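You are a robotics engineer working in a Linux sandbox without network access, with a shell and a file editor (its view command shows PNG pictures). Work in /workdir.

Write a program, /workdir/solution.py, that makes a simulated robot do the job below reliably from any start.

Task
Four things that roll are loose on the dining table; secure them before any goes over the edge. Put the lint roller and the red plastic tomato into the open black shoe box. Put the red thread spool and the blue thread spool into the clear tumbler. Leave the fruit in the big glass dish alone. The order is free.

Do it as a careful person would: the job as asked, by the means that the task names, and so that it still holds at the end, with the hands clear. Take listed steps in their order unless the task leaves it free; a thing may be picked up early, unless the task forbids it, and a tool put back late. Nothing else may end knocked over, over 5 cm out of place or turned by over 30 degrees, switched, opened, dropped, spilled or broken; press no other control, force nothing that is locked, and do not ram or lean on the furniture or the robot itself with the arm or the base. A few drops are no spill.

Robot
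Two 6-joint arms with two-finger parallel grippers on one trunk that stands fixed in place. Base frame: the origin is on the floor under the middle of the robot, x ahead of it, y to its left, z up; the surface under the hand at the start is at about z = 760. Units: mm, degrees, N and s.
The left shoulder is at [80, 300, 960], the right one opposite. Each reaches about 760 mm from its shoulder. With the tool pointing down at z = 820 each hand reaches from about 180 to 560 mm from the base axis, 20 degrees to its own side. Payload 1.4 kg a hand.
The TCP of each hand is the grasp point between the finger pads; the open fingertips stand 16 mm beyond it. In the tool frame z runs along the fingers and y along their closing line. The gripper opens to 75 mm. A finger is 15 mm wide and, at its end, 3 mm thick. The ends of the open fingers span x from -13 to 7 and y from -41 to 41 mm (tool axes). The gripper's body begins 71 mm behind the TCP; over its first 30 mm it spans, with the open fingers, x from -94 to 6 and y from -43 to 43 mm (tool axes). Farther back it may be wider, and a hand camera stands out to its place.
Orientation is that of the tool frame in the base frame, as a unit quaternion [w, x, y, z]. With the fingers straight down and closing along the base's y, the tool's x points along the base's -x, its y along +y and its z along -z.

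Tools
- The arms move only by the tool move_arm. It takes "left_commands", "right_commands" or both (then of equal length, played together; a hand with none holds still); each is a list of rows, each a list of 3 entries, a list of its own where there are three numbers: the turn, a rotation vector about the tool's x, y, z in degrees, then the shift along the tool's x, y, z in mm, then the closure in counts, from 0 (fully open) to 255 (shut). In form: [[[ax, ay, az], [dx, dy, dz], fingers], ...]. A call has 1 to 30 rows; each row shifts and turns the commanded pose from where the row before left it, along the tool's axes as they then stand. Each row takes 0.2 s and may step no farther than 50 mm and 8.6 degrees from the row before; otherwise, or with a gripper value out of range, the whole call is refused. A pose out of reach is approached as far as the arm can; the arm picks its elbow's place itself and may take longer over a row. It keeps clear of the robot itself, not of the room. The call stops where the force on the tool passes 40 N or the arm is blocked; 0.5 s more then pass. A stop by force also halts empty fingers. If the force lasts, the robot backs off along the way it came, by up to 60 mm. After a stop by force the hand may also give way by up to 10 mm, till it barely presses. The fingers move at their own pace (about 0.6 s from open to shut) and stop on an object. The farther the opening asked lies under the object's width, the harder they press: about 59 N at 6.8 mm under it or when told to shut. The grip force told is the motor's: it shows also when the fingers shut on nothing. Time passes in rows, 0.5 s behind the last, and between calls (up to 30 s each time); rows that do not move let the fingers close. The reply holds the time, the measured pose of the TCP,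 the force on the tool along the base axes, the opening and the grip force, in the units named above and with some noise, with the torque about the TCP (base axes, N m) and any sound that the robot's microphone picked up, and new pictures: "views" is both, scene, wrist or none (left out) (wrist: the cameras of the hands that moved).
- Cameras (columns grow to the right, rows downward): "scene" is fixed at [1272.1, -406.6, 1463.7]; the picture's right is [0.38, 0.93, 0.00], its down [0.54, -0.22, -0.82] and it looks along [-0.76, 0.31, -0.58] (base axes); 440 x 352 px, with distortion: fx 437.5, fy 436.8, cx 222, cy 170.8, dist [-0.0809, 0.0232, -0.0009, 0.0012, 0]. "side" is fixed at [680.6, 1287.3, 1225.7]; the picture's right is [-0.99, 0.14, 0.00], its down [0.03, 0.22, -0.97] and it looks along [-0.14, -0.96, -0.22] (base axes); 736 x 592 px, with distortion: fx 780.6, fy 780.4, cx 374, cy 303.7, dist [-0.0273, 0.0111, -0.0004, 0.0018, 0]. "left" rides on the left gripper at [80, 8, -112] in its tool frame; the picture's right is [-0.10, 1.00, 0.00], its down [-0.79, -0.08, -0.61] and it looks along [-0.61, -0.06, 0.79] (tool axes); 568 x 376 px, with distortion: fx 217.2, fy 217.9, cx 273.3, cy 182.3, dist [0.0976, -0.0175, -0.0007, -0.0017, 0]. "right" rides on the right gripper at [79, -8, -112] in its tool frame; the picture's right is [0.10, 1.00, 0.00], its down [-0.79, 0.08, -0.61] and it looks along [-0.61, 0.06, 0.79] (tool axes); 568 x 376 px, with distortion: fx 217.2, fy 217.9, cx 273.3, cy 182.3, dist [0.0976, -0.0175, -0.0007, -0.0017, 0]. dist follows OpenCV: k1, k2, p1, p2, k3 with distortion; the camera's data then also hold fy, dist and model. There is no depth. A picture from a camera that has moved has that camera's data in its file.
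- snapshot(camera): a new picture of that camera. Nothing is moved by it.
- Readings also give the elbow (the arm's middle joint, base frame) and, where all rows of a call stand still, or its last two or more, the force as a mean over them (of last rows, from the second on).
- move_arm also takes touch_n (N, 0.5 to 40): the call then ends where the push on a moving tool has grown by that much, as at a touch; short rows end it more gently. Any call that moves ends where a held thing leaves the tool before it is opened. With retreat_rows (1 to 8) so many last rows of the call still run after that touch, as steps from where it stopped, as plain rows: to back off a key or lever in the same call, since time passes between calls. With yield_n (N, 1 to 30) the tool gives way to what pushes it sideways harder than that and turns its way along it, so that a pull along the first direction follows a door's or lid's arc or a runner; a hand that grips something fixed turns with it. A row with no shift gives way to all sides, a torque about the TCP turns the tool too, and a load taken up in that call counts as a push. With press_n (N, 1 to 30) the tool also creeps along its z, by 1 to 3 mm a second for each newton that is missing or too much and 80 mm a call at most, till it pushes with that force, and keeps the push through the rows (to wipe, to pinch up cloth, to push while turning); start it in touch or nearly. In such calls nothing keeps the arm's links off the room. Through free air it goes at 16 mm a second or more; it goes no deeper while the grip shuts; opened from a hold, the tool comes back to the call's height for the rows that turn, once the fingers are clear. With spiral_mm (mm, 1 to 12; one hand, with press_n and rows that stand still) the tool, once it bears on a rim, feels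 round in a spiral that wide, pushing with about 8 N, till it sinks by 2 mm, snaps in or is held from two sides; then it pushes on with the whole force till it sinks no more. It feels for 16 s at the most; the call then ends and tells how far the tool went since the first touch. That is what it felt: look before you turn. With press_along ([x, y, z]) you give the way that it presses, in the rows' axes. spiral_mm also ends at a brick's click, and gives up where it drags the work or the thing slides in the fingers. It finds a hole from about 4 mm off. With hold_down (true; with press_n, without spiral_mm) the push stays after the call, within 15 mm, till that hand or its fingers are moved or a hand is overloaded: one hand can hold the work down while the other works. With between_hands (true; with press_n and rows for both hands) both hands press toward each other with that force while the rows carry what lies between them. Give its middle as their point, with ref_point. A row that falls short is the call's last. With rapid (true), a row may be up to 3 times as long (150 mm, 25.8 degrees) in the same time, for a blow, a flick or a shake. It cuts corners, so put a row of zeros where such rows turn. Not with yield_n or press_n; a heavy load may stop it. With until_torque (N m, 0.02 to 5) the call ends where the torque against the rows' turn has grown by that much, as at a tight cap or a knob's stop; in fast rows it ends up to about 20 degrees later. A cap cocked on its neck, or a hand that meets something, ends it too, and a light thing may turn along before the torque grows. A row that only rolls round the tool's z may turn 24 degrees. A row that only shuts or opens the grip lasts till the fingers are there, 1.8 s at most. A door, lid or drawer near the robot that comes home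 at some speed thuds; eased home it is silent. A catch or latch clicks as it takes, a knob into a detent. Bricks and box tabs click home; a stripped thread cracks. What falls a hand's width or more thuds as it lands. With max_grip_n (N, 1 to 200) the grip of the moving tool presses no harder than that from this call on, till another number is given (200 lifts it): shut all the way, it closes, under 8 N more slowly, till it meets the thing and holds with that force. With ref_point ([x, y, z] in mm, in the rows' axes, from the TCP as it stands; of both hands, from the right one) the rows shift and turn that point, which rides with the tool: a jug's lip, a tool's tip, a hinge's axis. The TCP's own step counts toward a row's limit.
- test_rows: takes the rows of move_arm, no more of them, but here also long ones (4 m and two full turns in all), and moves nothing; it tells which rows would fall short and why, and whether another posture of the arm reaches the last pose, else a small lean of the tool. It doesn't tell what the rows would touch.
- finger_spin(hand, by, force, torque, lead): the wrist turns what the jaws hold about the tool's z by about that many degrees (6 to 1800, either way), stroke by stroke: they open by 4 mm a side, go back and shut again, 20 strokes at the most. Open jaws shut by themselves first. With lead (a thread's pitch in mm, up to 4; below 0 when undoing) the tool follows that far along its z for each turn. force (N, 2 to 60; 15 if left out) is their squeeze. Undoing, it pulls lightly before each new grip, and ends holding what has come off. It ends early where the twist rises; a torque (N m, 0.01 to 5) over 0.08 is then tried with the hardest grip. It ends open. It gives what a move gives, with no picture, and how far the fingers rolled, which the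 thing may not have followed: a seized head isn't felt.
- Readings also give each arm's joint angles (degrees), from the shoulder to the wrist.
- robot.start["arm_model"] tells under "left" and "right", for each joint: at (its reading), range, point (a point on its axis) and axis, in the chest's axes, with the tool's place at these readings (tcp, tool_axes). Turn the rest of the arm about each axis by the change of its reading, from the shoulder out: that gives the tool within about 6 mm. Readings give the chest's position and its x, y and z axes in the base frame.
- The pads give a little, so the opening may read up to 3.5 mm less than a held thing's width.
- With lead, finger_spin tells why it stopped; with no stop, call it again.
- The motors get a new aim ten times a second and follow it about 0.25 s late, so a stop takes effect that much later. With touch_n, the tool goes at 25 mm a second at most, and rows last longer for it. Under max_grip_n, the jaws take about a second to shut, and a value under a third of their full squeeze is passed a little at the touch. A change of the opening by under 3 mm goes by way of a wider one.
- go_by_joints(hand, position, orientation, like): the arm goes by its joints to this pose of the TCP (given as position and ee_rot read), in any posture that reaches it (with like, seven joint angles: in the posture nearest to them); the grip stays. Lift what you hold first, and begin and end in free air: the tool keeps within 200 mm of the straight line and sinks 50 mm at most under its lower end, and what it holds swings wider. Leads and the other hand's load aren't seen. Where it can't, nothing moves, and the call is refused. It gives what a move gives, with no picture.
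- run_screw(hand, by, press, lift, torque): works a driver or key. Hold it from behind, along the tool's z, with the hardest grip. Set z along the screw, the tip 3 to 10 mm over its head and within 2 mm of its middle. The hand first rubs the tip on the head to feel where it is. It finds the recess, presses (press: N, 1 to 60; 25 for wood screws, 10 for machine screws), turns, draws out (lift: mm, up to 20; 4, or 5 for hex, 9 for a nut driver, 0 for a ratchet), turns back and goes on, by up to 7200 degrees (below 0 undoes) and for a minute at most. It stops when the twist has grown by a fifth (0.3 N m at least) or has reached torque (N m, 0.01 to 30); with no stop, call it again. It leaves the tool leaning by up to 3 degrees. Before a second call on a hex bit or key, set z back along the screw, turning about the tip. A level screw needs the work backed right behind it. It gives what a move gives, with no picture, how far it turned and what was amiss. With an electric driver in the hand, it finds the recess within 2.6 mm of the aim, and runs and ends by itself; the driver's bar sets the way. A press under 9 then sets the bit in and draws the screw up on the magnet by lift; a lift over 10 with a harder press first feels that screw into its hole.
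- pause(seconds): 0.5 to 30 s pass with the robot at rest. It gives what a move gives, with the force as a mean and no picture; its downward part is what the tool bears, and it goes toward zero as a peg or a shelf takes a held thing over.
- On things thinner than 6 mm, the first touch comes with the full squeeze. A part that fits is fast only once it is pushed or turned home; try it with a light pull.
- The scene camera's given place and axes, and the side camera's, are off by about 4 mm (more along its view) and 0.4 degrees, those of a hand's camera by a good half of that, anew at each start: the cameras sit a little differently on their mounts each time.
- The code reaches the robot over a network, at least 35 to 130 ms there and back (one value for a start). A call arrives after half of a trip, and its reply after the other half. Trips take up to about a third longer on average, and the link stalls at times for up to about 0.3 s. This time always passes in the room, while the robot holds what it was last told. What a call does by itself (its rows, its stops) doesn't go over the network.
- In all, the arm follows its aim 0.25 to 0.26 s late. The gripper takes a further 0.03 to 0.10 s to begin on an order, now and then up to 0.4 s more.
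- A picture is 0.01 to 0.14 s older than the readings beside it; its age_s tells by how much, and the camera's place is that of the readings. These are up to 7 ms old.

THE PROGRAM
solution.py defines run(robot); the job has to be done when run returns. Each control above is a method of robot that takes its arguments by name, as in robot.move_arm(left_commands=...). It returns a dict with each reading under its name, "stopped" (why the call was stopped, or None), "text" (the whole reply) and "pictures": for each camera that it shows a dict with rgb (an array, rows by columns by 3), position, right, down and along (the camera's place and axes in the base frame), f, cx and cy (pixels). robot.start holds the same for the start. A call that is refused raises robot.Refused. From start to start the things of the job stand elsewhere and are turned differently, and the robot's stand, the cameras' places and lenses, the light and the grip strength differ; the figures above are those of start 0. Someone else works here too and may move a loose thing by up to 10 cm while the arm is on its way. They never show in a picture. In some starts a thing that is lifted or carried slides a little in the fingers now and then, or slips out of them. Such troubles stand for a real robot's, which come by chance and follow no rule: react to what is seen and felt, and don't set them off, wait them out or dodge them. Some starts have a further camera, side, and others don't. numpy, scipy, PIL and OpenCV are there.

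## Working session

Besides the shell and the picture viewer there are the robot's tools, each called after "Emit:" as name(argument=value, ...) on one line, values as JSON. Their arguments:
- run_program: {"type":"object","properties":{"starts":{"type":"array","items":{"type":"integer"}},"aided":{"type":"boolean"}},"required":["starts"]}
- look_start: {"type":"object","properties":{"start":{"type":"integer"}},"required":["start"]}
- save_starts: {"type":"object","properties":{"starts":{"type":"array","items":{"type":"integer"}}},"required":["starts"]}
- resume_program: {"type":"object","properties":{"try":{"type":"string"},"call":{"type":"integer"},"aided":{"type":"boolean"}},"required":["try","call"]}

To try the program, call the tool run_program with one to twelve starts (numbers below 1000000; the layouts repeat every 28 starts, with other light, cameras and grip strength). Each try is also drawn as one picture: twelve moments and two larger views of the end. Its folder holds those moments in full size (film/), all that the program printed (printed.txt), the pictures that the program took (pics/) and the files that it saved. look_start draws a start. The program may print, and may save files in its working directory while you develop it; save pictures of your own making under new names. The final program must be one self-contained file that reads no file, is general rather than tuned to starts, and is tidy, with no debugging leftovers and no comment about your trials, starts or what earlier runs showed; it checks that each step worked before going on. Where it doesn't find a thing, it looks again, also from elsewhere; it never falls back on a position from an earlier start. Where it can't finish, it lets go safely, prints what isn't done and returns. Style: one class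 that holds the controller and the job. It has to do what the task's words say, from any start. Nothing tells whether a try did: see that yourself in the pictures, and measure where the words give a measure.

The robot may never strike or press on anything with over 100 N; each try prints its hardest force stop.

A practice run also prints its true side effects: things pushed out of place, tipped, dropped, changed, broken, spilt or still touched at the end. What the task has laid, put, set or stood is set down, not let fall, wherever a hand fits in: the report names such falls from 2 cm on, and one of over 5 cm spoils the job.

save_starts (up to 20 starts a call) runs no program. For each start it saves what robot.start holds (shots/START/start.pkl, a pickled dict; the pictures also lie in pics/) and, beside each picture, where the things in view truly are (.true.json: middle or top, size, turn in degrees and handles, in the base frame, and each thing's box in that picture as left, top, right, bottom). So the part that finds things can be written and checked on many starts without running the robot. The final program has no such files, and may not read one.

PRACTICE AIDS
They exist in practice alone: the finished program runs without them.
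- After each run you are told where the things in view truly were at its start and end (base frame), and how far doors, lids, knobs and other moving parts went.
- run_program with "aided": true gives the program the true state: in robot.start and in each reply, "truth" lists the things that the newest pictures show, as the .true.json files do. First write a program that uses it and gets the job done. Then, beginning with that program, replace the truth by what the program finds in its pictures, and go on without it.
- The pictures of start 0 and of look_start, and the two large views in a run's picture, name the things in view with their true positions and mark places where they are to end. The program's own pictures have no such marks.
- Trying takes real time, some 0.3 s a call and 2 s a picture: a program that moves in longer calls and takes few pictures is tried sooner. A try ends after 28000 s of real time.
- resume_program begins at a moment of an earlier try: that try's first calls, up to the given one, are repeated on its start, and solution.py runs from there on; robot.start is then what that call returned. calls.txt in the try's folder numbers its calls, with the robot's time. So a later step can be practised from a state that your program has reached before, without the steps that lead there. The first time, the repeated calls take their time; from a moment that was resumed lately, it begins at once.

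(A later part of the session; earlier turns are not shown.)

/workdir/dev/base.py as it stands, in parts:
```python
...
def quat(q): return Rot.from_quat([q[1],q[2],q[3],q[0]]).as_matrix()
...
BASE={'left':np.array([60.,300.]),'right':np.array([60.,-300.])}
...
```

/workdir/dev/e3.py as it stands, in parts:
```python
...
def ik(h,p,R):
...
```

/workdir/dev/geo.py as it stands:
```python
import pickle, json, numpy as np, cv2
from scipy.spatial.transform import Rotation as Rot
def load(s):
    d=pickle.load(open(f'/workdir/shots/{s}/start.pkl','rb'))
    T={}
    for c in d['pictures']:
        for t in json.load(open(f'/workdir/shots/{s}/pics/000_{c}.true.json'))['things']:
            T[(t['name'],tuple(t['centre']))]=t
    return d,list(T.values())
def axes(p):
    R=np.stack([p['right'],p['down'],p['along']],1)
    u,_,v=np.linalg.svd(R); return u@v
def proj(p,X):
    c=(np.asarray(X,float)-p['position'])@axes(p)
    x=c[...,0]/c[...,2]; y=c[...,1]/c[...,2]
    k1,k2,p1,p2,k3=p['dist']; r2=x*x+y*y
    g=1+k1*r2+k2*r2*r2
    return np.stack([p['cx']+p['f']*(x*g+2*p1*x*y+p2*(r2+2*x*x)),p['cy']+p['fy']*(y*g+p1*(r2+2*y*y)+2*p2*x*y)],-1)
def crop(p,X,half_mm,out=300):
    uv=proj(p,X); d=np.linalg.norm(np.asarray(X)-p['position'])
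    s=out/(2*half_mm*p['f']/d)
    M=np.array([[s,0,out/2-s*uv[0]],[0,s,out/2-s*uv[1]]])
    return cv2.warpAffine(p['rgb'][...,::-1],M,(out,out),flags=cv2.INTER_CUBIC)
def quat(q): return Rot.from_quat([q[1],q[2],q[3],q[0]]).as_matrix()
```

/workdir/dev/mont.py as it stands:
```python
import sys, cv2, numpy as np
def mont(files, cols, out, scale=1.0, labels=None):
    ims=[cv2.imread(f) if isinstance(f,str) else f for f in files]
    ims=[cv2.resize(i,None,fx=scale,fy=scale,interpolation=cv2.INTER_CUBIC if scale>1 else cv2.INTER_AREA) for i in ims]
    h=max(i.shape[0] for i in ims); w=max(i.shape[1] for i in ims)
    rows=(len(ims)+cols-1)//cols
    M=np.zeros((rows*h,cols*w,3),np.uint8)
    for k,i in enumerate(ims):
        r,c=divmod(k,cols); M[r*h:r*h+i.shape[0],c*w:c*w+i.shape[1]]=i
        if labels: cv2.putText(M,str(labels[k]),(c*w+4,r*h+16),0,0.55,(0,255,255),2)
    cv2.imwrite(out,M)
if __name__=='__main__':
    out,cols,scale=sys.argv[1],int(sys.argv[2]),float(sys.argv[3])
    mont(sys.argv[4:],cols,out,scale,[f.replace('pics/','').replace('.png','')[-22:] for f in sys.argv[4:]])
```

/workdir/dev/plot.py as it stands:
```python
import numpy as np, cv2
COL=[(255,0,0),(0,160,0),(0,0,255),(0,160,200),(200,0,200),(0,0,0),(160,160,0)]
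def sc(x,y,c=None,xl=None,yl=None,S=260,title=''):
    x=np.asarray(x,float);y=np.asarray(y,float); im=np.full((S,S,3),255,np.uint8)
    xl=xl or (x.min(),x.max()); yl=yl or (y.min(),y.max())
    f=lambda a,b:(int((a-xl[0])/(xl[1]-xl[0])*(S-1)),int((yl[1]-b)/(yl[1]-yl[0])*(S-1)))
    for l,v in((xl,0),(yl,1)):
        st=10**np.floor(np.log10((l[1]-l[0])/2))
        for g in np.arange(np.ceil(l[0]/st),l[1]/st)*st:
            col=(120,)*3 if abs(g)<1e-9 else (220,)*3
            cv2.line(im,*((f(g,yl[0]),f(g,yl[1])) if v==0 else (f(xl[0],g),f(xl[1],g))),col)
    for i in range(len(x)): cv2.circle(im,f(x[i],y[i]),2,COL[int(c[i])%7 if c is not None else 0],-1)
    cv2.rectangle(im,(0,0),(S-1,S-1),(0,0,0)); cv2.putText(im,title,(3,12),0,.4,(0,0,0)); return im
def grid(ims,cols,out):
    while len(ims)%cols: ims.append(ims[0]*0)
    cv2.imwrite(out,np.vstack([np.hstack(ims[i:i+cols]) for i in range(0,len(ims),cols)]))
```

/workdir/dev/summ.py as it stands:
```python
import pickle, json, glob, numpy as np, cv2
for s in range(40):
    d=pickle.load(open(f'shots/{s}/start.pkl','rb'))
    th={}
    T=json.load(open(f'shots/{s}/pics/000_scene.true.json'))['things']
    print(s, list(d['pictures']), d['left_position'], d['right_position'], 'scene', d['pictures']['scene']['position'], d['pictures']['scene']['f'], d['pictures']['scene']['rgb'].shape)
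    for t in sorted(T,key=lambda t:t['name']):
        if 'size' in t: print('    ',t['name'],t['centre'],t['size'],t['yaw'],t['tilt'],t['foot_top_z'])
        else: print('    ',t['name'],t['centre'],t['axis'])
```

View /workdir/dev/m1.png

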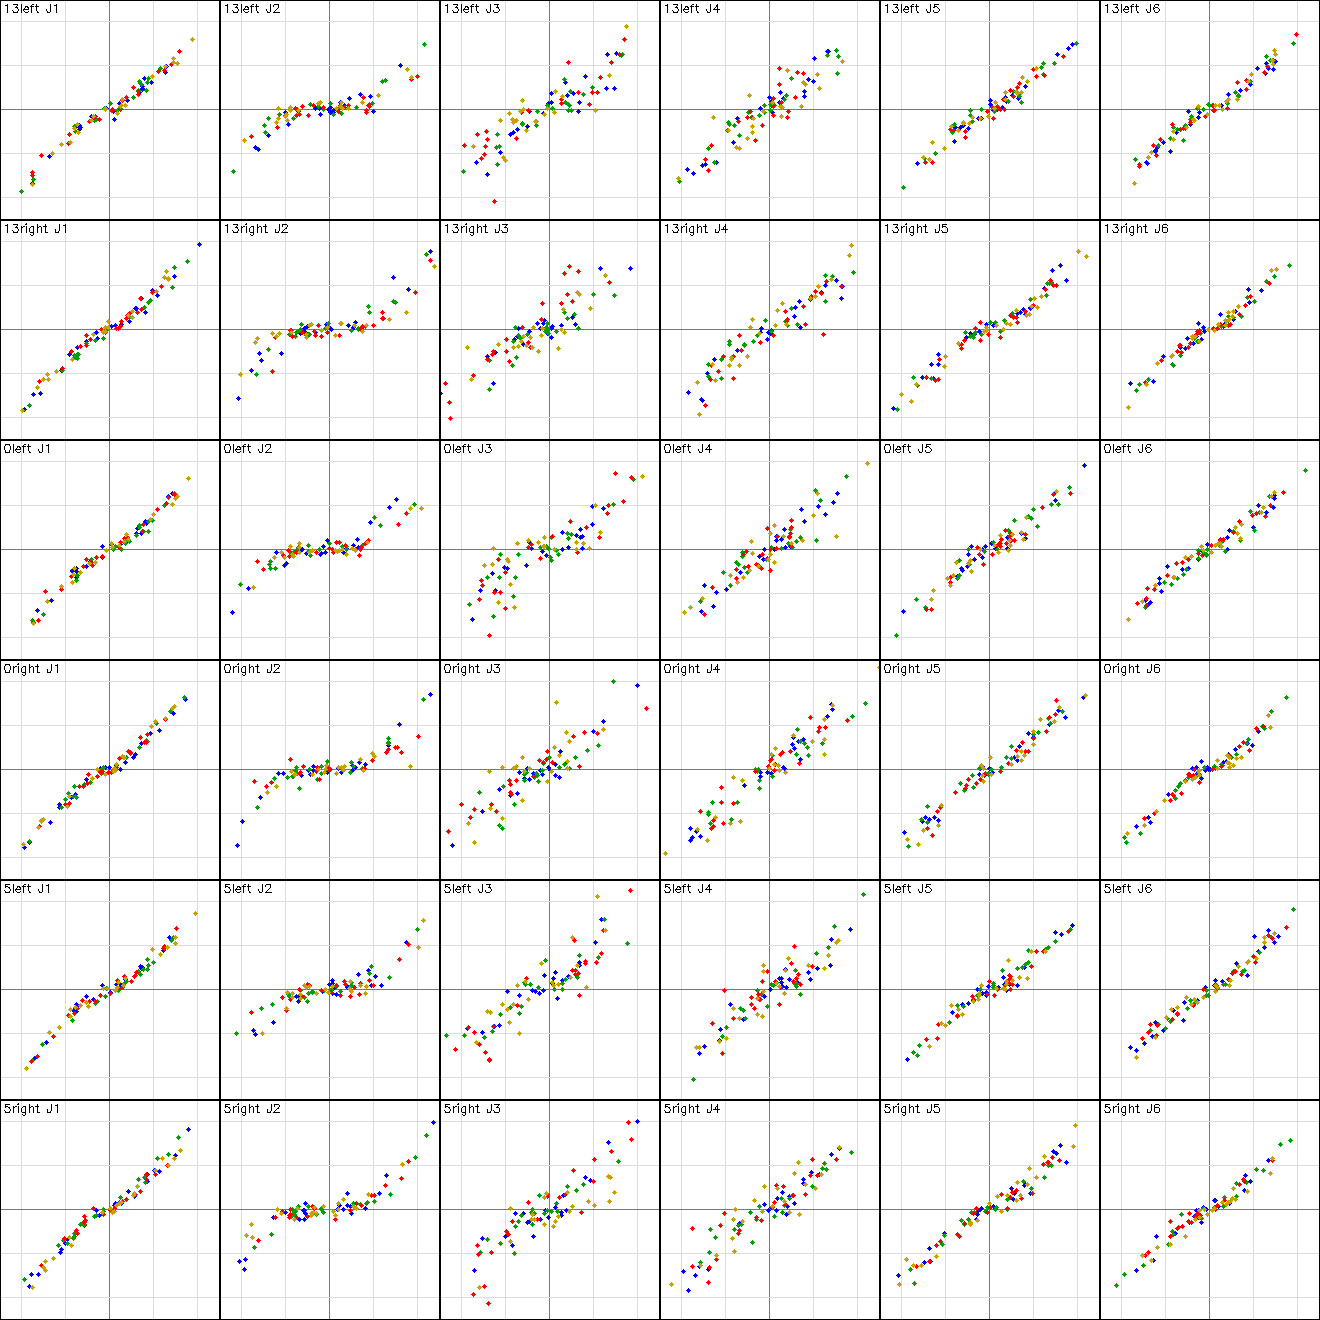

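```bash
cd /workdir; cat > dev/t5.py <<'E'
import sys; sys.path.insert(0,'/workdir/dev')
exec(open('dev/base.py').read()); exec(open('dev/e3.py').read())
from scipy.optimize import least_squares
np.set_printoptions(suppress=True,linewidth=200,precision=2)
D=[]
for r,(s,h) in enumerate([(s,h) for s in(13,0,5) for h in BASE]):
    log=pickle.load(open(f'runs/005_start{s}/log.pkl','rb'))
    prev=None;k=-1;i=0
    for tag,o,c in log:
        if tag not in('big','rnd'): continue
        if tag=='big':k+=1
        qc=ik(h,*c[h]); qm=ik(h,np.array(o[h+'_position']),quat(o[h+'_ee_rot']))
        if tag=='rnd': D.append(np.r_[k,i%2,qc-prev,qm-prev,qc-pc,qm,r]); i+=1
        if tag=='big': print(s,h,k,(qm-qc),'move',None if prev is None else qc-prev, np.array(o[h+'_joint angles'])[[0,1,3,4,5,6]]-qm)
        prev=qm; pc=qc
D=np.array(D); U=D[:,2:8]; M=D[:,8:14]
def f(p,u): return np.sign(u)*np.maximum(np.abs(u)-p[0],0)*(1-p[1])+p[1]*u
R=[]
for j in range(6):
    s=least_squares(lambda p:f(p,U[:,j]-p[2])-M[:,j],[.5,.1,0]); print(j,s.x,s.fun.std()); R.append(s.fun)
R=np.array(R).T
print(np.corrcoef(np.c_[R,U].T)[:6])
for j in range(6):
    A=np.c_[U,M[:,np.arange(6)!=j]]; c=np.linalg.lstsq(A,R[:,j],rcond=None)[0]; print(j,c,(R[:,j]-A@c).std())
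E
python3 dev/t5.py
```

```text
13 left 0 [ 0.15 -0.29  0.21 -0.01 -0.35  0.25] move None [14.38  0.06 -0.13 -0.08 90.12 14.05]
13 left 1 [-0.09 -0.92  0.56  0.8  -0.22 -0.16] move [  0.99   9.6  -10.91 -23.04   1.01   2.52] [12.77  0.08 -0.18  0.01 90.08 11.11]
13 left 2 [ 0.34 -1.    0.94  0.16  0.23 -0.31] move [ -0.88  12.83 -13.14 -14.54  -0.6    0.72] [10.43  0.21 -0.39  0.26 89.94  8.46]
13 left 3 [-0.26 -1.12  1.76 -0.08  0.38 -0.17] move [  5.36   9.04  -4.79 -19.34  -4.3    4.52] [ 2.59  0.18 -0.4   0.25 90.11  1.36]
13 right 0 [ 0.   -0.81  0.92 -0.66  0.28 -0.1 ] move None [-0.03  0.17 -0.13  0.06 90.75  0.  ]
13 right 1 [ 0.1  -0.46 -0.21  1.09  0.32  0.2 ] move [ -0.19   9.53  -9.98 -22.29  -3.75  -0.49] [ 0.02  0.13 -0.12  0.01 95.61  0.06]
13 right 2 [ 0.07 -1.01  0.68  0.65  0.21  0.41] move [ -0.    10.63 -11.92 -14.31  -0.55  -1.57] [-0.03  0.11 -0.13 -0.03 97.43  0.04]
13 right 3 [ 0.31 -1.16  1.57  0.   -0.62  0.08] move [ -5.39   8.38  -3.74 -19.69   2.28  -2.17] [ 0.06  0.13 -0.21  0.17 93.14  0.04]
0 left 0 [ 0.05 -0.8   0.98 -0.51 -0.43  0.26] move None [14.58  0.07  0.01 -0.09 90.   14.14]
0 left 1 [-0.08 -0.7   0.59  0.3  -0.14 -0.36] move [  0.9    9.53 -10.11 -23.52   1.13   1.86] [12.66  0.17 -0.21  0.1  89.91 11.5 ]
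0 left 2 [ 0.25 -0.75  0.54  0.65  0.11 -0.34] move [ -0.82  12.68 -13.37 -14.28  -0.68   1.  ] [10.61  0.05 -0.1   0.06 90.05  8.58]
0 left 3 [-0.24 -0.6   0.23  0.53  0.52 -0.19] move [  5.24   8.92  -4.66 -19.21  -4.48   4.44] [ 2.57  0.17 -0.28  0.14 89.96  1.38]
0 right 0 [-0.   -0.61  0.61 -0.32  0.32 -0.33] move None [-0.02  0.07 -0.12  0.02 90.61  0.04]
0 right 1 [ 0.19 -0.35 -0.03  0.73  0.02  0.33] move [ -0.11   9.65  -9.96 -22.43  -3.89  -0.19] [ 0.03  0.12 -0.19  0.08 96.22 -0.07]
0 right 2 [ 0.01 -1.64  1.42  0.02  0.21  0.34] move [ -0.09  11.   -12.12 -14.26  -0.55  -1.89] [ 0.03  0.14 -0.37  0.19 97.52 -0.08]
0 right 3 [ 0.32 -0.42  0.31  0.79 -0.59  0.24] move [ -5.43   8.4   -3.27 -20.03   2.17  -2.13] [ 0.05  0.09 -0.25  0.19 93.    0.07]
5 left 0 [ 0.1  -0.29  0.08  0.   -0.33  0.09] move None [14.42 -0.05  0.   -0.1  89.99 14.31]
5 left 1 [-0.29 -0.8   0.64  0.47 -0.39 -0.17] move [  0.9    9.5  -10.65 -23.18   1.15   2.1 ] [13.17  0.07 -0.16  0.04 90.15 11.31]
5 left 2 [ 0.39 -0.6   0.84  0.36  0.12 -0.21] move [ -0.8   13.   -14.23 -13.97  -0.39   0.86] [10.38  0.2  -0.4   0.26 89.95  8.25]
5 left 3 [-0.17 -0.82  0.53  0.6   0.31 -0.13] move [  5.31   8.89  -4.49 -19.57  -4.1    4.43] [ 2.41  0.09 -0.28  0.17 89.98  1.21]
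5 right 0 [-0.05 -0.3   0.11 -0.15  0.43 -0.26] move None [ 0.02  0.06 -0.03 -0.05 90.4  -0.04]
5 right 1 [-0.03 -0.96  0.83  0.31  0.33  0.19] move [ -0.24   9.65  -9.91 -22.25  -3.71  -0.65] [-0.05  0.13 -0.15 -0.   95.5  -0.03]
5 right 2 [ 0.03 -0.73  0.25  0.31 -0.02  0.26] move [ -0.    11.11 -12.48 -13.75  -0.59  -1.69] [ 0.    0.14 -0.21  0.11 97.95 -0.01]
5 right 3 [-0.01 -0.3  -0.18  0.63 -0.36  0.17] move [ -5.41   8.4   -3.85 -19.6    2.2   -2.24] [-0.02  0.17 -0.47  0.34 92.57  0.04]
0 [ 0.51  0.55 -0.01] 0.10202463229679785
1 [ 1.03  0.14 -0.07] 0.16258829263791813
2 [ 0.87  0.53 -0.11] 0.3481617003880788
3 [0.95 0.67 0.02] 0.2723764149795079
4 [0.65 0.53 0.03] 0.14721669305981586
5 [ 0.51  0.48 -0.  ] 0.12317073306638467
[[ 1.    0.01  0.07 -0.   -0.38  0.31 -0.03 -0.05 -0.01  0.01 -0.04  0.04]
 [ 0.01  1.   -0.5   0.44  0.09 -0.09  0.03  0.    0.   -0.01  0.03 -0.02]
 [ 0.07 -0.5   1.   -0.73 -0.05  0.05 -0.05 -0.15  0.03 -0.11  0.05 -0.03]
 [-0.    0.44 -0.73  1.   -0.01 -0.05  0.06  0.09  0.05  0.01 -0.06  0.07]
 [-0.38  0.09 -0.05 -0.01  1.   -0.23  0.03  0.05  0.03 -0.07  0.04  0.06]
 [ 0.31 -0.09  0.05 -0.05 -0.23  1.   -0.06 -0.1   0.06  0.08 -0.02  0.06]]
0 [-0.   -0.    0.    0.   -0.14  0.1  -0.   -0.01 -0.01  0.18 -0.12] 0.09483688866359358
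1 [ 0.05 -0.01 -0.1   0.09  0.03 -0.08 -0.07  0.15 -0.12 -0.03  0.09] 0.13923881588247508
2 [ 0.04 -0.06  0.02 -0.7  -0.06 -0.   -0.05  0.08  0.87  0.07  0.01] 0.2388119434197861
3 [-0.02  0.07 -0.33 -0.02 -0.1   0.02  0.03 -0.17  0.51  0.12 -0.01] 0.18633560895793608
4 [-0.2   0.02 -0.02 -0.05  0.   -0.09  0.25 -0.03  0.04  0.05  0.14] 0.139787588867485
5 [ 0.17 -0.03  0.01 -0.   -0.07  0.01 -0.21  0.04  0.    0.02  0.09] 0.11589758112903144
```

```bash
cd /workdir
ls runs/003_start0/pics | head -30; ls runs/003_start0/pics | wc -l; python3 dev/summ.py | head -40; python3 dev/mont.py dev/m1.png 4 1 $(for s in 0 1 2 3 4 5 6 7 8 9 10 11; do echo shots/$s/pics/000_scene.png; done)
```

```text
000_left.json
000_left.png
000_right.json
000_right.png
000_scene.json
000_scene.png
000_side.json
000_side.png
003_left.json
003_left.png
003_right.json
003_right.png
004_left.json
004_left.png
004_right.json
004_right.png
005_left.json
005_left.png
005_right.json
005_right.png
006_left.json
006_left.png
006_right.json
006_right.png
008_left.json
008_left.png
008_right.json
008_right.png
009_left.json
009_left.png
74
0 ['scene', 'right', 'left', 'side'] [397.9, 302.8, 885.4] [397.6, -302.3, 884.4] scene [1272.1 -406.6 1463.7] 437.5 (352, 440, 3)
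     lint roller [467.0, 73.0, 785.0] [216.0, 40.0, 40.0] -100.0 0 [765.0, 805.0]
     plastic tomato [526.0, 351.0, 796.0] [87.0, 113.0, 74.0] 134.0 4 [754.0, 839.0]
     roll of the lint roller [458.0, 23.0, 785.0] [-0.17, -0.98, 0.0]
     shoe box [702.0, 62.0, 818.0] [311.0, 191.0, 116.0] 146.0 0 [760.0, 876.0]
     thread spool [460.0, -139.0, 781.0] [28.0, 28.0, 43.0] 123.0 0 [760.0, 803.0]
     thread spool [441.0, -404.0, 781.0] [28.0, 28.0, 43.0] -144.0 0 [760.0, 803.0]
     tumbler [704.0, -250.0, 806.0] [80.0, 78.0, 92.0] -129.0 0 [760.0, 852.0]
1 ['scene', 'right', 'left', 'side'] [398.2, 303.1, 885.1] [396.0, -303.3, 884.4] scene [ 886.9 -429.9 1666.3] 341.9 (352, 440, 3)
     lint roller [383.0, 101.0, 785.0] [216.0, 40.0, 40.0] -75.0 0 [765.0, 805.0]
     plastic tomato [444.0, 404.0, 796.0] [87.0, 113.0, 74.0] -11.0 4 [754.0, 839.0]
     remote control [460.0, -690.0, 769.0] [46.0, 175.0, 17.0] -10.0 0 [760.0, 777.0]
     roll of the lint roller [396.0, 52.0, 785.0] [0.25, -0.97, 0.0]
     shoe box [678.0, 74.0, 818.0] [311.0, 191.0, 116.0] -155.0 0 [760.0, 876.0]
     thread spool [451.0, -57.0, 781.0] [28.0, 28.0, 43.0] 84.0 0 [760.0, 803.0]
     thread spool [439.0, -124.0, 781.0] [28.0, 28.0, 43.0] 63.0 0 [760.0, 803.0]
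     tumbler [519.0, -331.0, 806.0] [80.0, 78.0, 92.0] 164.0 0 [760.0, 852.0]
2 ['scene', 'right', 'left', 'side'] [393.8, 300.1, 887.0] [398.3, -299.0, 884.4] scene [ 821.3  550.6 1635.7] 363.0 (352, 440, 3)
     lint roller [454.0, 56.0, 785.0] [216.0, 40.0, 40.0] 141.0 0 [765.0, 805.0]
     plastic tomato [480.0, 361.0, 796.0] [87.0, 113.0, 74.0] -102.0 4 [754.0, 839.0]
     roll of the lint roller [414.0, 88.0, 785.0] [-0.78, 0.63, 0.0]
     shoe box [710.0, -17.0, 818.0] [311.0, 191.0, 116.0] 88.0 0 [760.0, 876.0]
     thread spool [454.0, -326.0, 781.0] [28.0, 28.0, 43.0] -78.0 0 [760.0, 803.0]
     thread spool [582.0, -359.0, 781.0] [28.0, 28.0, 43.0] 177.0 0 [760.0, 803.0]
     tumbler [528.0, -217.0, 806.0] [80.0, 78.0, 92.0] -10.0 0 [760.0, 852.0]
3 ['scene', 'right', 'left', 'side'] [397.9, 297.0, 885.3] [398.9, -300.7, 884.4] scene [ 781.3  710.  1610.7] 349.7 (352, 440, 3)
     lint roller [501.0, 136.0, 785.0] [216.0, 40.0, 40.0] -63.0 0 [765.0, 805.0]
     plastic tomato [478.0, 370.0, 796.0] [87.0, 113.0, 74.0] 89.0 4 [754.0, 839.0]
     remote control [560.0, -640.0, 769.0] [46.0, 175.0, 17.0] -10.0 0 [760.0, 777.0]
     roll of the lint roller [524.0, 91.0, 785.0] [0.46, -0.89, 0.0]
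     shoe box [771.0, 29.0, 818.0] [311.0, 191.0, 116.0] 3.0 0 [760.0, 876.0]
     thread spool [553.0, -27.0, 781.0] [28.0, 28.0, 43.0] 87.0 0 [760.0, 803.0]
     thread spool [534.0, -310.0, 781.0] [28.0, 28.0, 43.0] -155.0 0 [760.0, 803.0]
     tumbler [735.0, -166.0, 806.0] [80.0, 78.0, 92.0] 22.0 0 [760.0, 852.0]
4 ['scene', 'right', 'left', 'side'] [398.8, 303.2, 885.8] [397.7, -300.9, 884.5] scene [ 831.6  573.6 1706.4] 363.6 (352, 440, 3)
     lint roller [438.0, 60.0, 785.0] [216.0, 40.0, 40.0] 83.0 0 [765.0, 805.0]
     plastic tomato [492.0, 448.0, 796.0] [87.0, 113.0, 74.0] -18.0 4 [754.0, 839.0]
     remote control [510.0, -640.0, 769.0] [46.0, 175.0, 17.0] -10.0 0 [760.0, 777.0]
     roll of the lint roller [445.0, 111.0, 785.0] [0.13, 0.99, 0.0]
     shoe box [686.0, 131.0, 818.0] [311.0, 191.0, 116.0] 12.0 0 [760.0, 876.0]Traceback (most recent call last):
  File "/workdir/dev/summ.py", line 8, in <module>
    if 'size' in t: print('    ',t['name'],t['centre'],t['size'],t['yaw'],t['tilt'],t['foot_top_z'])
                    ~~~~~^^^^^^^^^^^^^^^^^^^^^^^^^^^^^^^^^^^^^^^^^^^^^^^^^^^^^^^^^^^^^^^^^^^^^^^^^^^
BrokenPipeError: [Errno 32] Broken pipe
```

View /workdir/dev/m1.png

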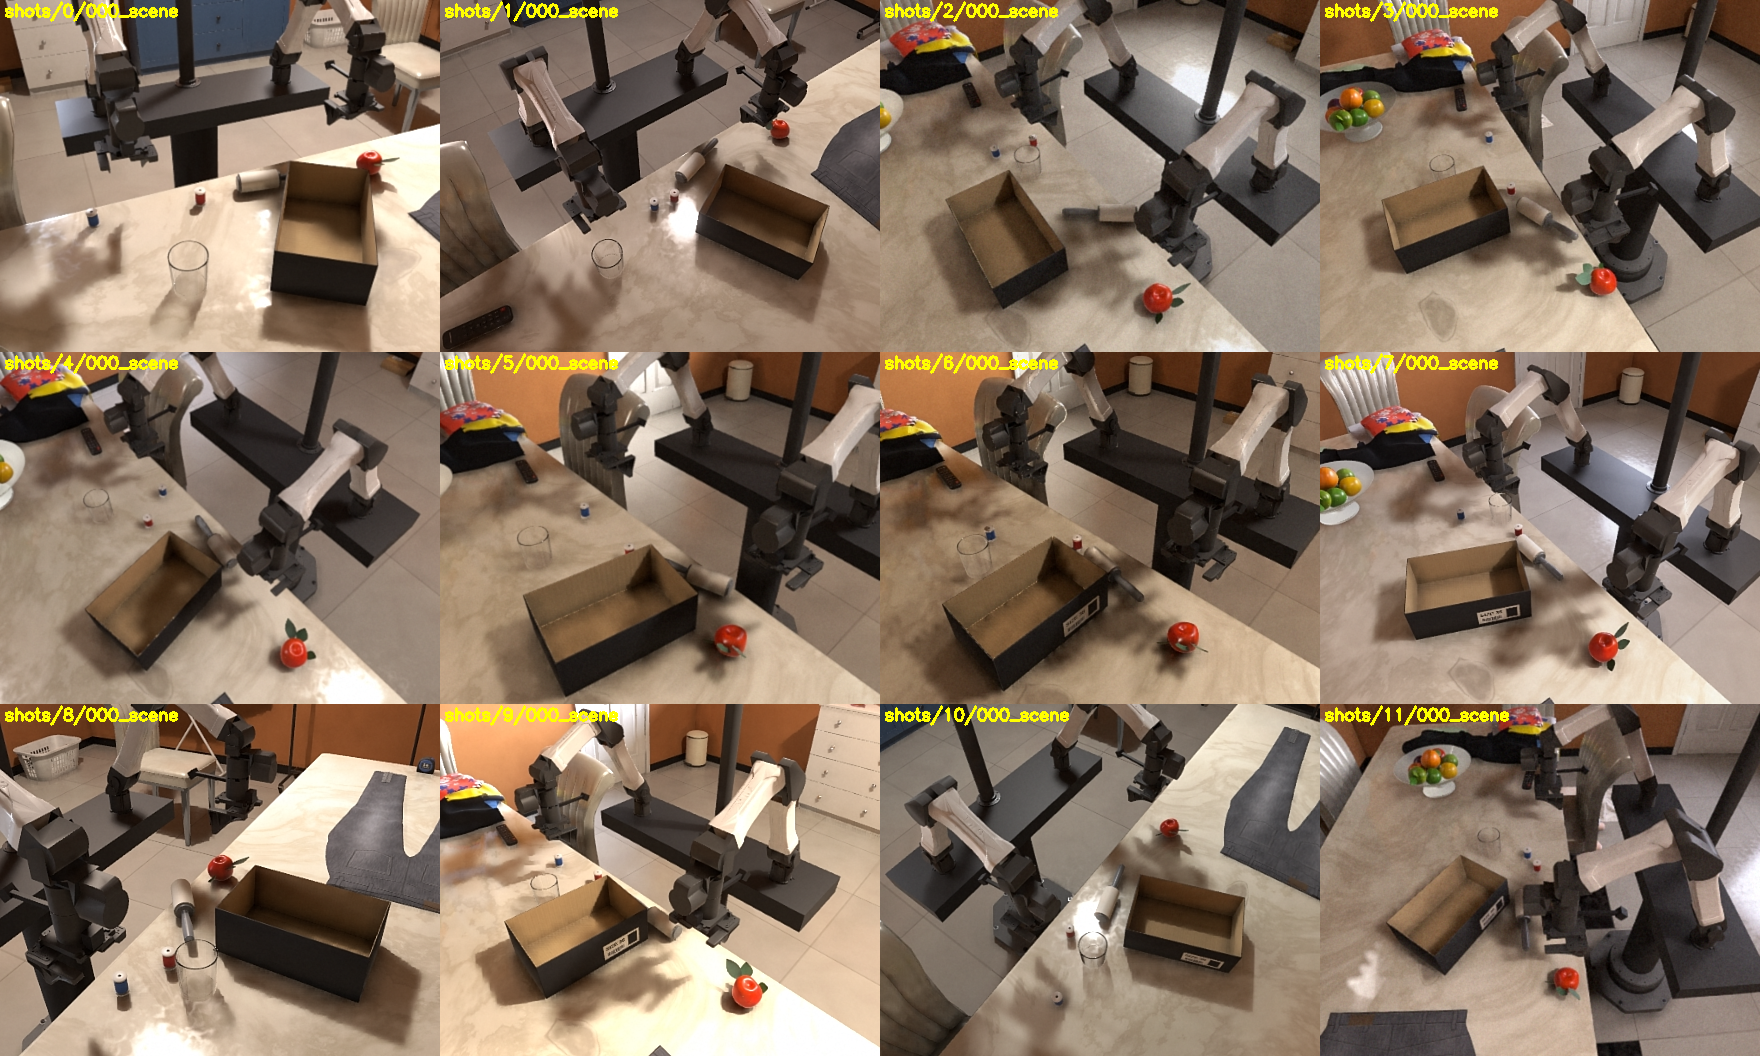

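```bash
cd /workdir; python3 - <<'E'
import sys; sys.path.insert(0,'dev')
from geo import *; from mont import mont
ims=[];lab=[]
for run in ('003_start0','003_start12'):
    log=pickle.load(open(f'runs/{run}/log.pkl','rb')); 
    k=0
    for i,(tag,o,c) in enumerate(log):
        for h in ('left','right'):
            if h in o.get('pictures',{}) and h+'_position' in o and run=='003_start12' and i in(0,1,2,4,6,8):
                R=quat(o[h+'_ee_rot']); ims.append(o['pictures'][h]['rgb'][...,::-1].copy()); lab.append(f"{i} {h} {np.round(o[h+'_position'])} t{np.degrees(np.arccos(-R[2,2])):.0f}")
print(len(ims),[ (i,t) for i,(t,o,c) in enumerate(log)])
mont(ims,3,'dev/m1.png',1,lab)
E
```

```text
8 [(0, 'start'), (1, 'zero'), (2, 'zero'), (3, 'p0'), (4, 'p1'), (5, 'p2'), (6, 'p3'), (7, 'p4'), (8, 'p5'), (9, 'p6'), (10, 'p7'), (11, 'p8'), (12, 'p9'), (13, 'p10'), (14, 'p11'), (15, 'p12'), (16, 'hold'), (17, 'g100'), (18, 'g160'), (19, 'g255'), (20, 'snap'), (21, 'small'), (22, 'small'), (23, 'small'), (24, 'small'), (25, 'small'), (26, 'small'), (27, 'small'), (28, 'small'), (29, 'small'), (30, 'small'), (31, 'small'), (32, 'small'), (33, 'small'), (34, 'small'), (35, 'small')]
```

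View /workdir/dev/m1.png

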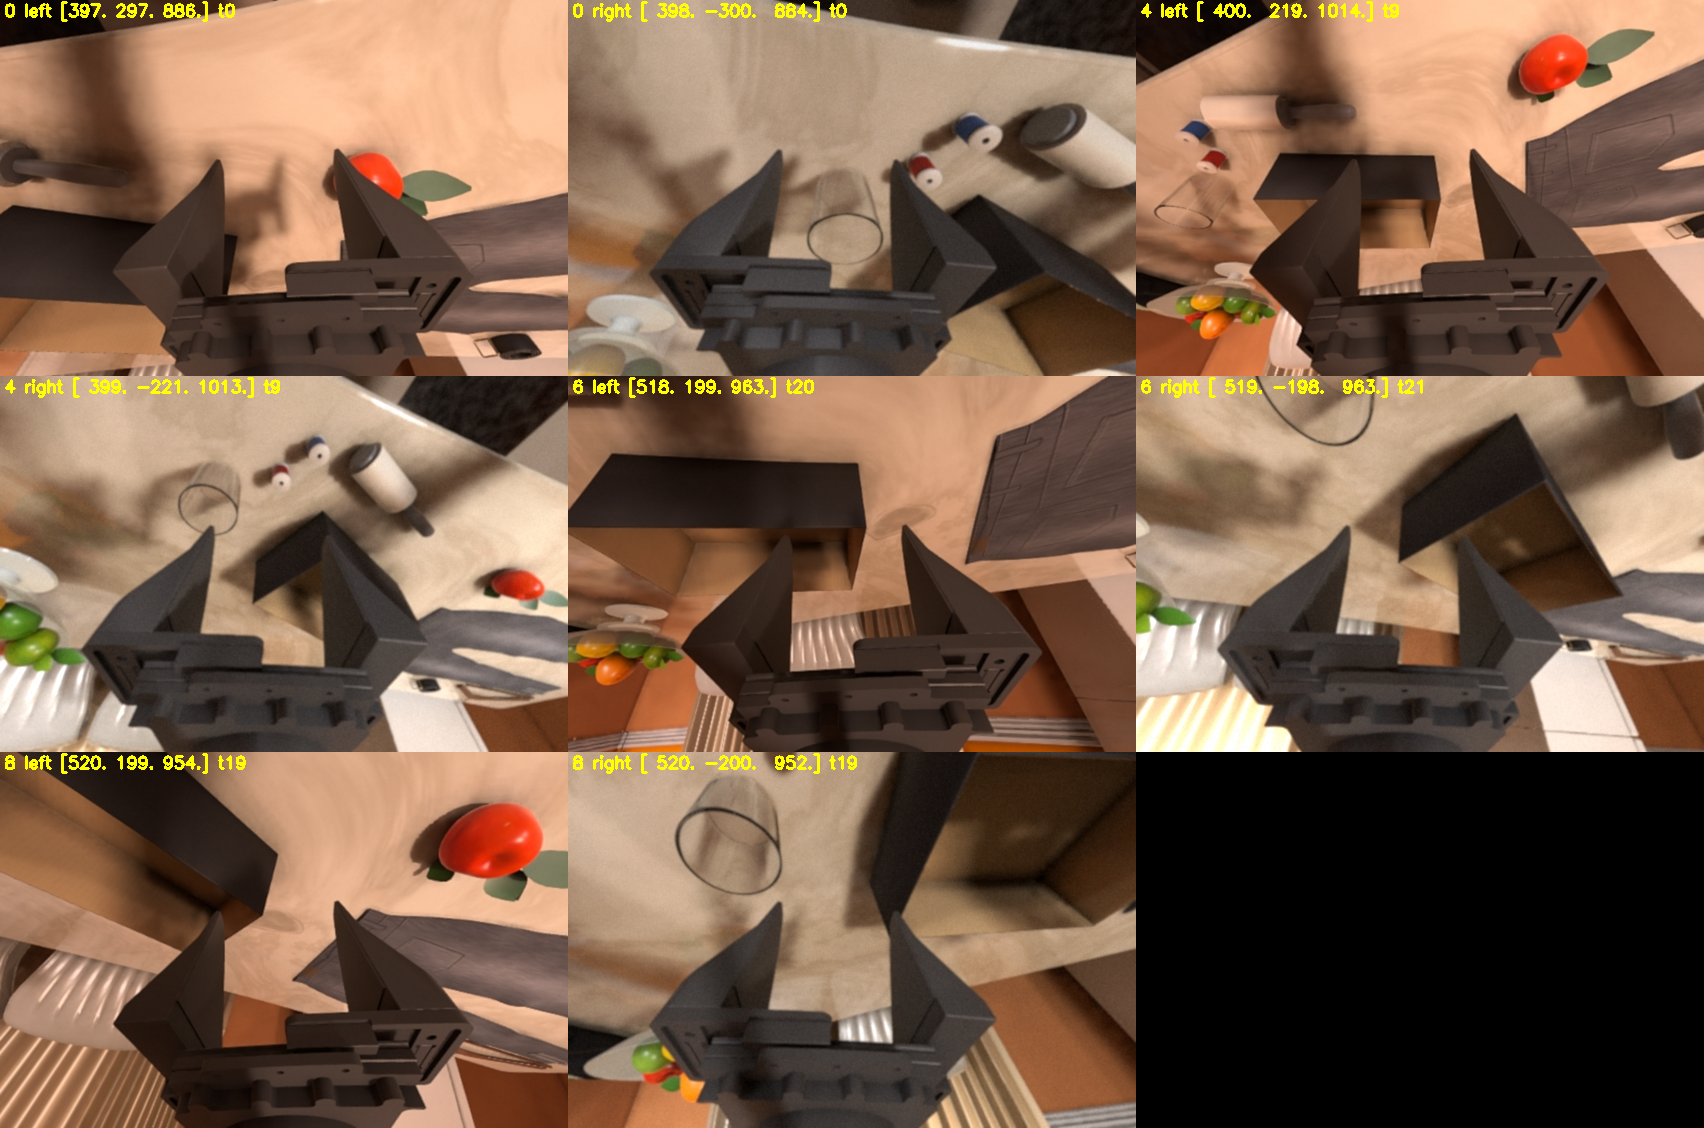

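```bash
cd /workdir; python3 - <<'E'
import sys; sys.path.insert(0,'dev')
from geo import *; from mont import mont
ims=[];lab=[]
log=pickle.load(open(f'runs/004_start13/log.pkl','rb'))
L=[(i,tag,h) for i,(tag,o,c) in enumerate(log) for h in ('left','right') if h in o.get('pictures',{}) and h+'_position' in o]
print(L)
for i,tag,h in L[2:50]:
    o=log[i][1]; ims.append(o['pictures'][h]['rgb'][:280,84:484,::-1].copy()); lab.append(f"{i} {tag}")
mont(ims,7,'dev/m1.png',.65,lab)
E
```

```text
[(0, 'start', 'left'), (0, 'start', 'right'), (4, 'snap', 'left'), (7, 'snap', 'left'), (9, 'snap', 'left'), (11, 'snap', 'left'), (13, 'snap', 'left'), (15, 'snap', 'left'), (18, 'snap', 'left'), (20, 'snap', 'left'), (24, 'snap', 'left'), (29, 'snap', 'left'), (33, 'snap', 'left'), (35, 'snap', 'left'), (37, 'snap', 'left'), (39, 'snap', 'left'), (41, 'snap', 'left'), (44, 'snap', 'left'), (46, 'snap', 'left'), (50, 'snap', 'left'), (55, 'snap', 'left'), (59, 'snap', 'left'), (63, 'snap', 'left'), (66, 'snap', 'left'), (68, 'snap', 'left'), (74, 'snap', 'left'), (76, 'snap', 'left'), (82, 'snap', 'right'), (85, 'snap', 'right'), (88, 'snap', 'right'), (90, 'snap', 'right'), (92, 'snap', 'right'), (96, 'snap', 'right'), (100, 'snap', 'right'), (103, 'snap', 'right'), (105, 'snap', 'right'), (110, 'snap', 'right'), (113, 'snap', 'right'), (116, 'snap', 'right'), (118, 'snap', 'right'), (120, 'snap', 'right'), (124, 'snap', 'right'), (128, 'snap', 'right'), (131, 'snap', 'right'), (133, 'snap', 'right')]
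```

View /workdir/dev/m1.png

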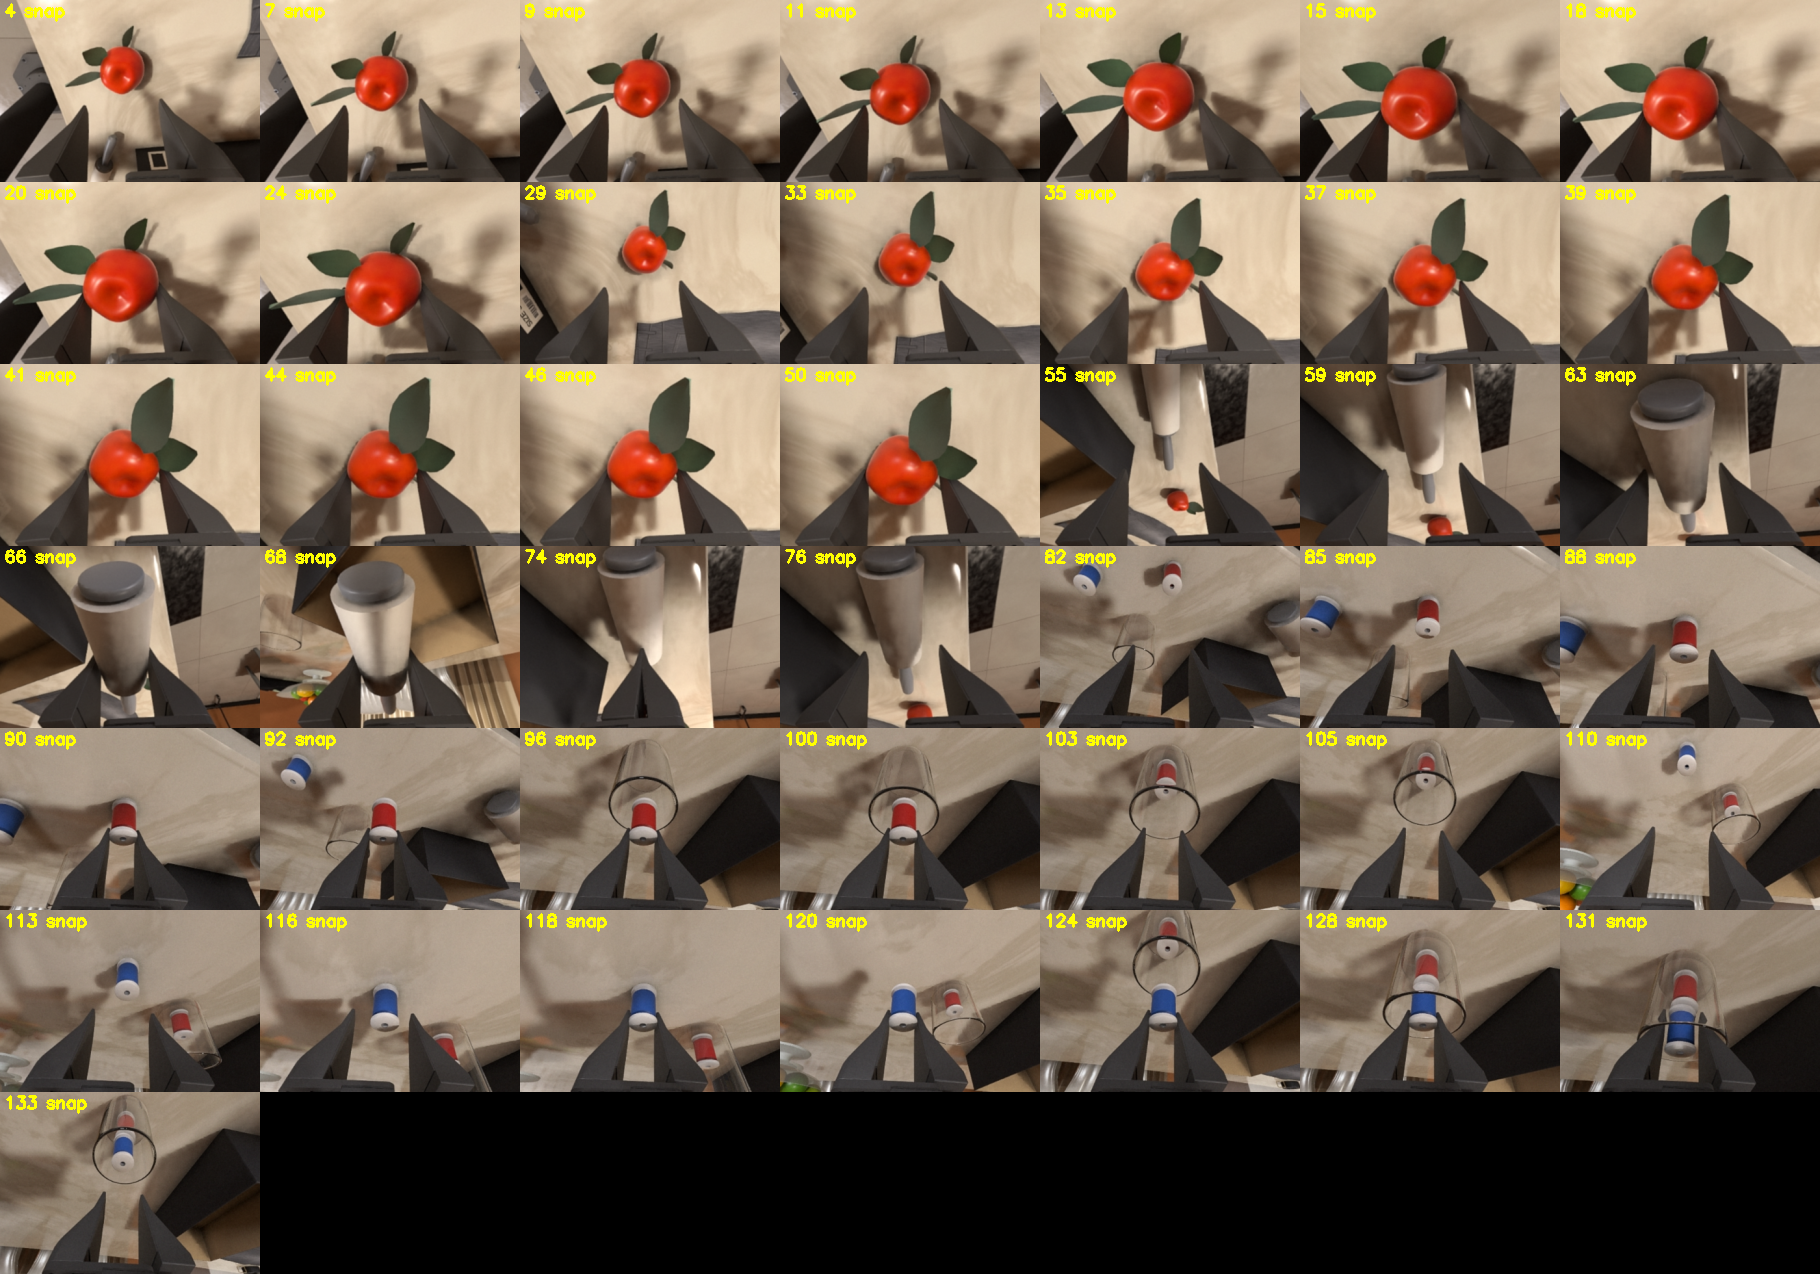

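```bash
cd /workdir; cat > dev/t6.py <<'E'
import sys; sys.path.insert(0,'dev')
from geo import *; from mont import mont
np.set_printoptions(suppress=True,linewidth=200,precision=1)
ims=[]
for h in ('left','right'):
    A=[];cams=[]
    for s in range(40):
        d,T=load(s); p=d['pictures'][h]; g=p['rgb'].astype(np.float32).mean(2)
        A.append(g/np.median(g[60:140,200:360])); R=quat(d[h+'_ee_rot']); cams.append(np.c_[R.T@axes(p),R.T@(p['position']-d[h+'_position'])])
    cam=np.mean(cams,0); print(h,cam.round(4).tolist(), np.std(cams,0)[:,3])
    M=np.percentile(A,55,axis=0); ims.append(np.clip(M*200,0,255).astype(np.uint8)[...,None].repeat(3,2))
    K=np.array([[p['f'],0,p['cx']],[0,p['fy'],p['cy']],[0,0,1]])
    def ray(u,v):
        x=cv2.undistortPoints(np.array([[[u,v]]],float),K,np.array(p['dist']))[0,0]; return cam[:,:3]@[x[0],x[1],1]
    for v in range(148,262,8):
        r=M[v]-.6; c=[u+r[u]/(r[u]-r[u+1]) for u in range(90,470) if r[u]*r[u+1]<0]
        if len(c)==4:
            out=[]
            for u,(ax,val) in zip(c,((0,8),(1,-37.5),(1,37.5),(0,8))):
                e=ray(u,v); out.append(cam[:,3]+e*(val-cam[ax,3])/e[ax])
            print(v,*out)
        else: print(v,np.array(c))
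mont(ims,2,'dev/m1.png',1.6)
E
python3 dev/t6.py
```

```text
left [[-0.0979, -0.787, -0.6091, 79.5394], [0.9952, -0.0774, -0.0599, 7.8508], [-0.0, -0.6121, 0.7908, -113.2684]] [0.7 0.8 0.2]
148 [142.3]
156 [142.6 328.7 338.8]
164 [144.4 204.8 218.5 328.4 345.3]
172 [146.7 197.8 220.3 329.  352.8]
180 [146.5 190.9 221.  329.9 363.4]
188 [148.5 180.2 221.5 260.5 264.8 265.8 266.1 330.7 374.7]
196 [152.9 176.7 224.6 228.4 267.6 332.1 384.8]
204 [153.5 170.6 271.  333.2 396.1]
212 [262.  262.  270.6 334.7 407.2]
220 [250.7 336.3 416.5]
228 [250.1 337.7 423.3]
236 [245.8 338.9 431.2]
244 [  8.  -15.2 -58.7] [ 255.5  -37.5 -240.3] [ 38.8  37.5 -84.7] [  8.   64.8 -63.4]
252 [230.1 339.8]
260 [233.2 282.6 467.4]
right [[0.0977, -0.7871, -0.609, 79.5249], [0.9952, 0.0772, 0.0598, -7.764], [-0.0, -0.6119, 0.7909, -113.0424]] [0.7 0.7 0.3]
148 []
156 [207.1 214.8]
164 [  8.  -42.   -8.6] [ -3.2 -37.5   9.4] [ 1.7 37.5 13.2] [ 8.  39.3  3.8]
172 [  8.  -43.6 -16.6] [ -8.4 -37.5   7.6] [-4.4 37.5 12.3] [ 8.  41.3 -4.7]
180 [  8.  -46.3 -24. ] [-12.5 -37.5   4.1] [-8.4 37.5  8.3] [  8.   42.3 -12.6]
188 [  8.  -49.2 -30.7] [-15.9 -37.5  -0.2] [-12.8  37.5   4.9] [  8.   44.2 -19.6]
196 [  8.  -52.2 -36.8] [-19.5 -37.5  -4.1] [-16.5  37.5   0.8] [  8.   47.  -25.9]
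204 [146.9 147.1 149.2 212.7 324.9 373. ]
212 [  8.  -59.4 -47.4] [-27.3 -37.5 -11.1] [-22.2  37.5  -9. ] [  8.   51.9 -36.9]
220 [  8.  -59.9 -51.7] [-28.9 -37.5 -16.7] [-25.4  37.5 -13.3] [  8.   54.  -41.8]
228 [  8.  -60.3 -55.8] [-29.6 -37.5 -22.6] [-28.4  37.5 -17.5] [  8.   56.4 -46.3]
236 [107.6 205.8 325.8 414.5 450.9 458.  458. ]
244 [ 94.6  97.   99.2 204.  326.  426.6 439.  439.3 448.1]
252 [203.1 326.1]
260 [204.6 326.4]
```

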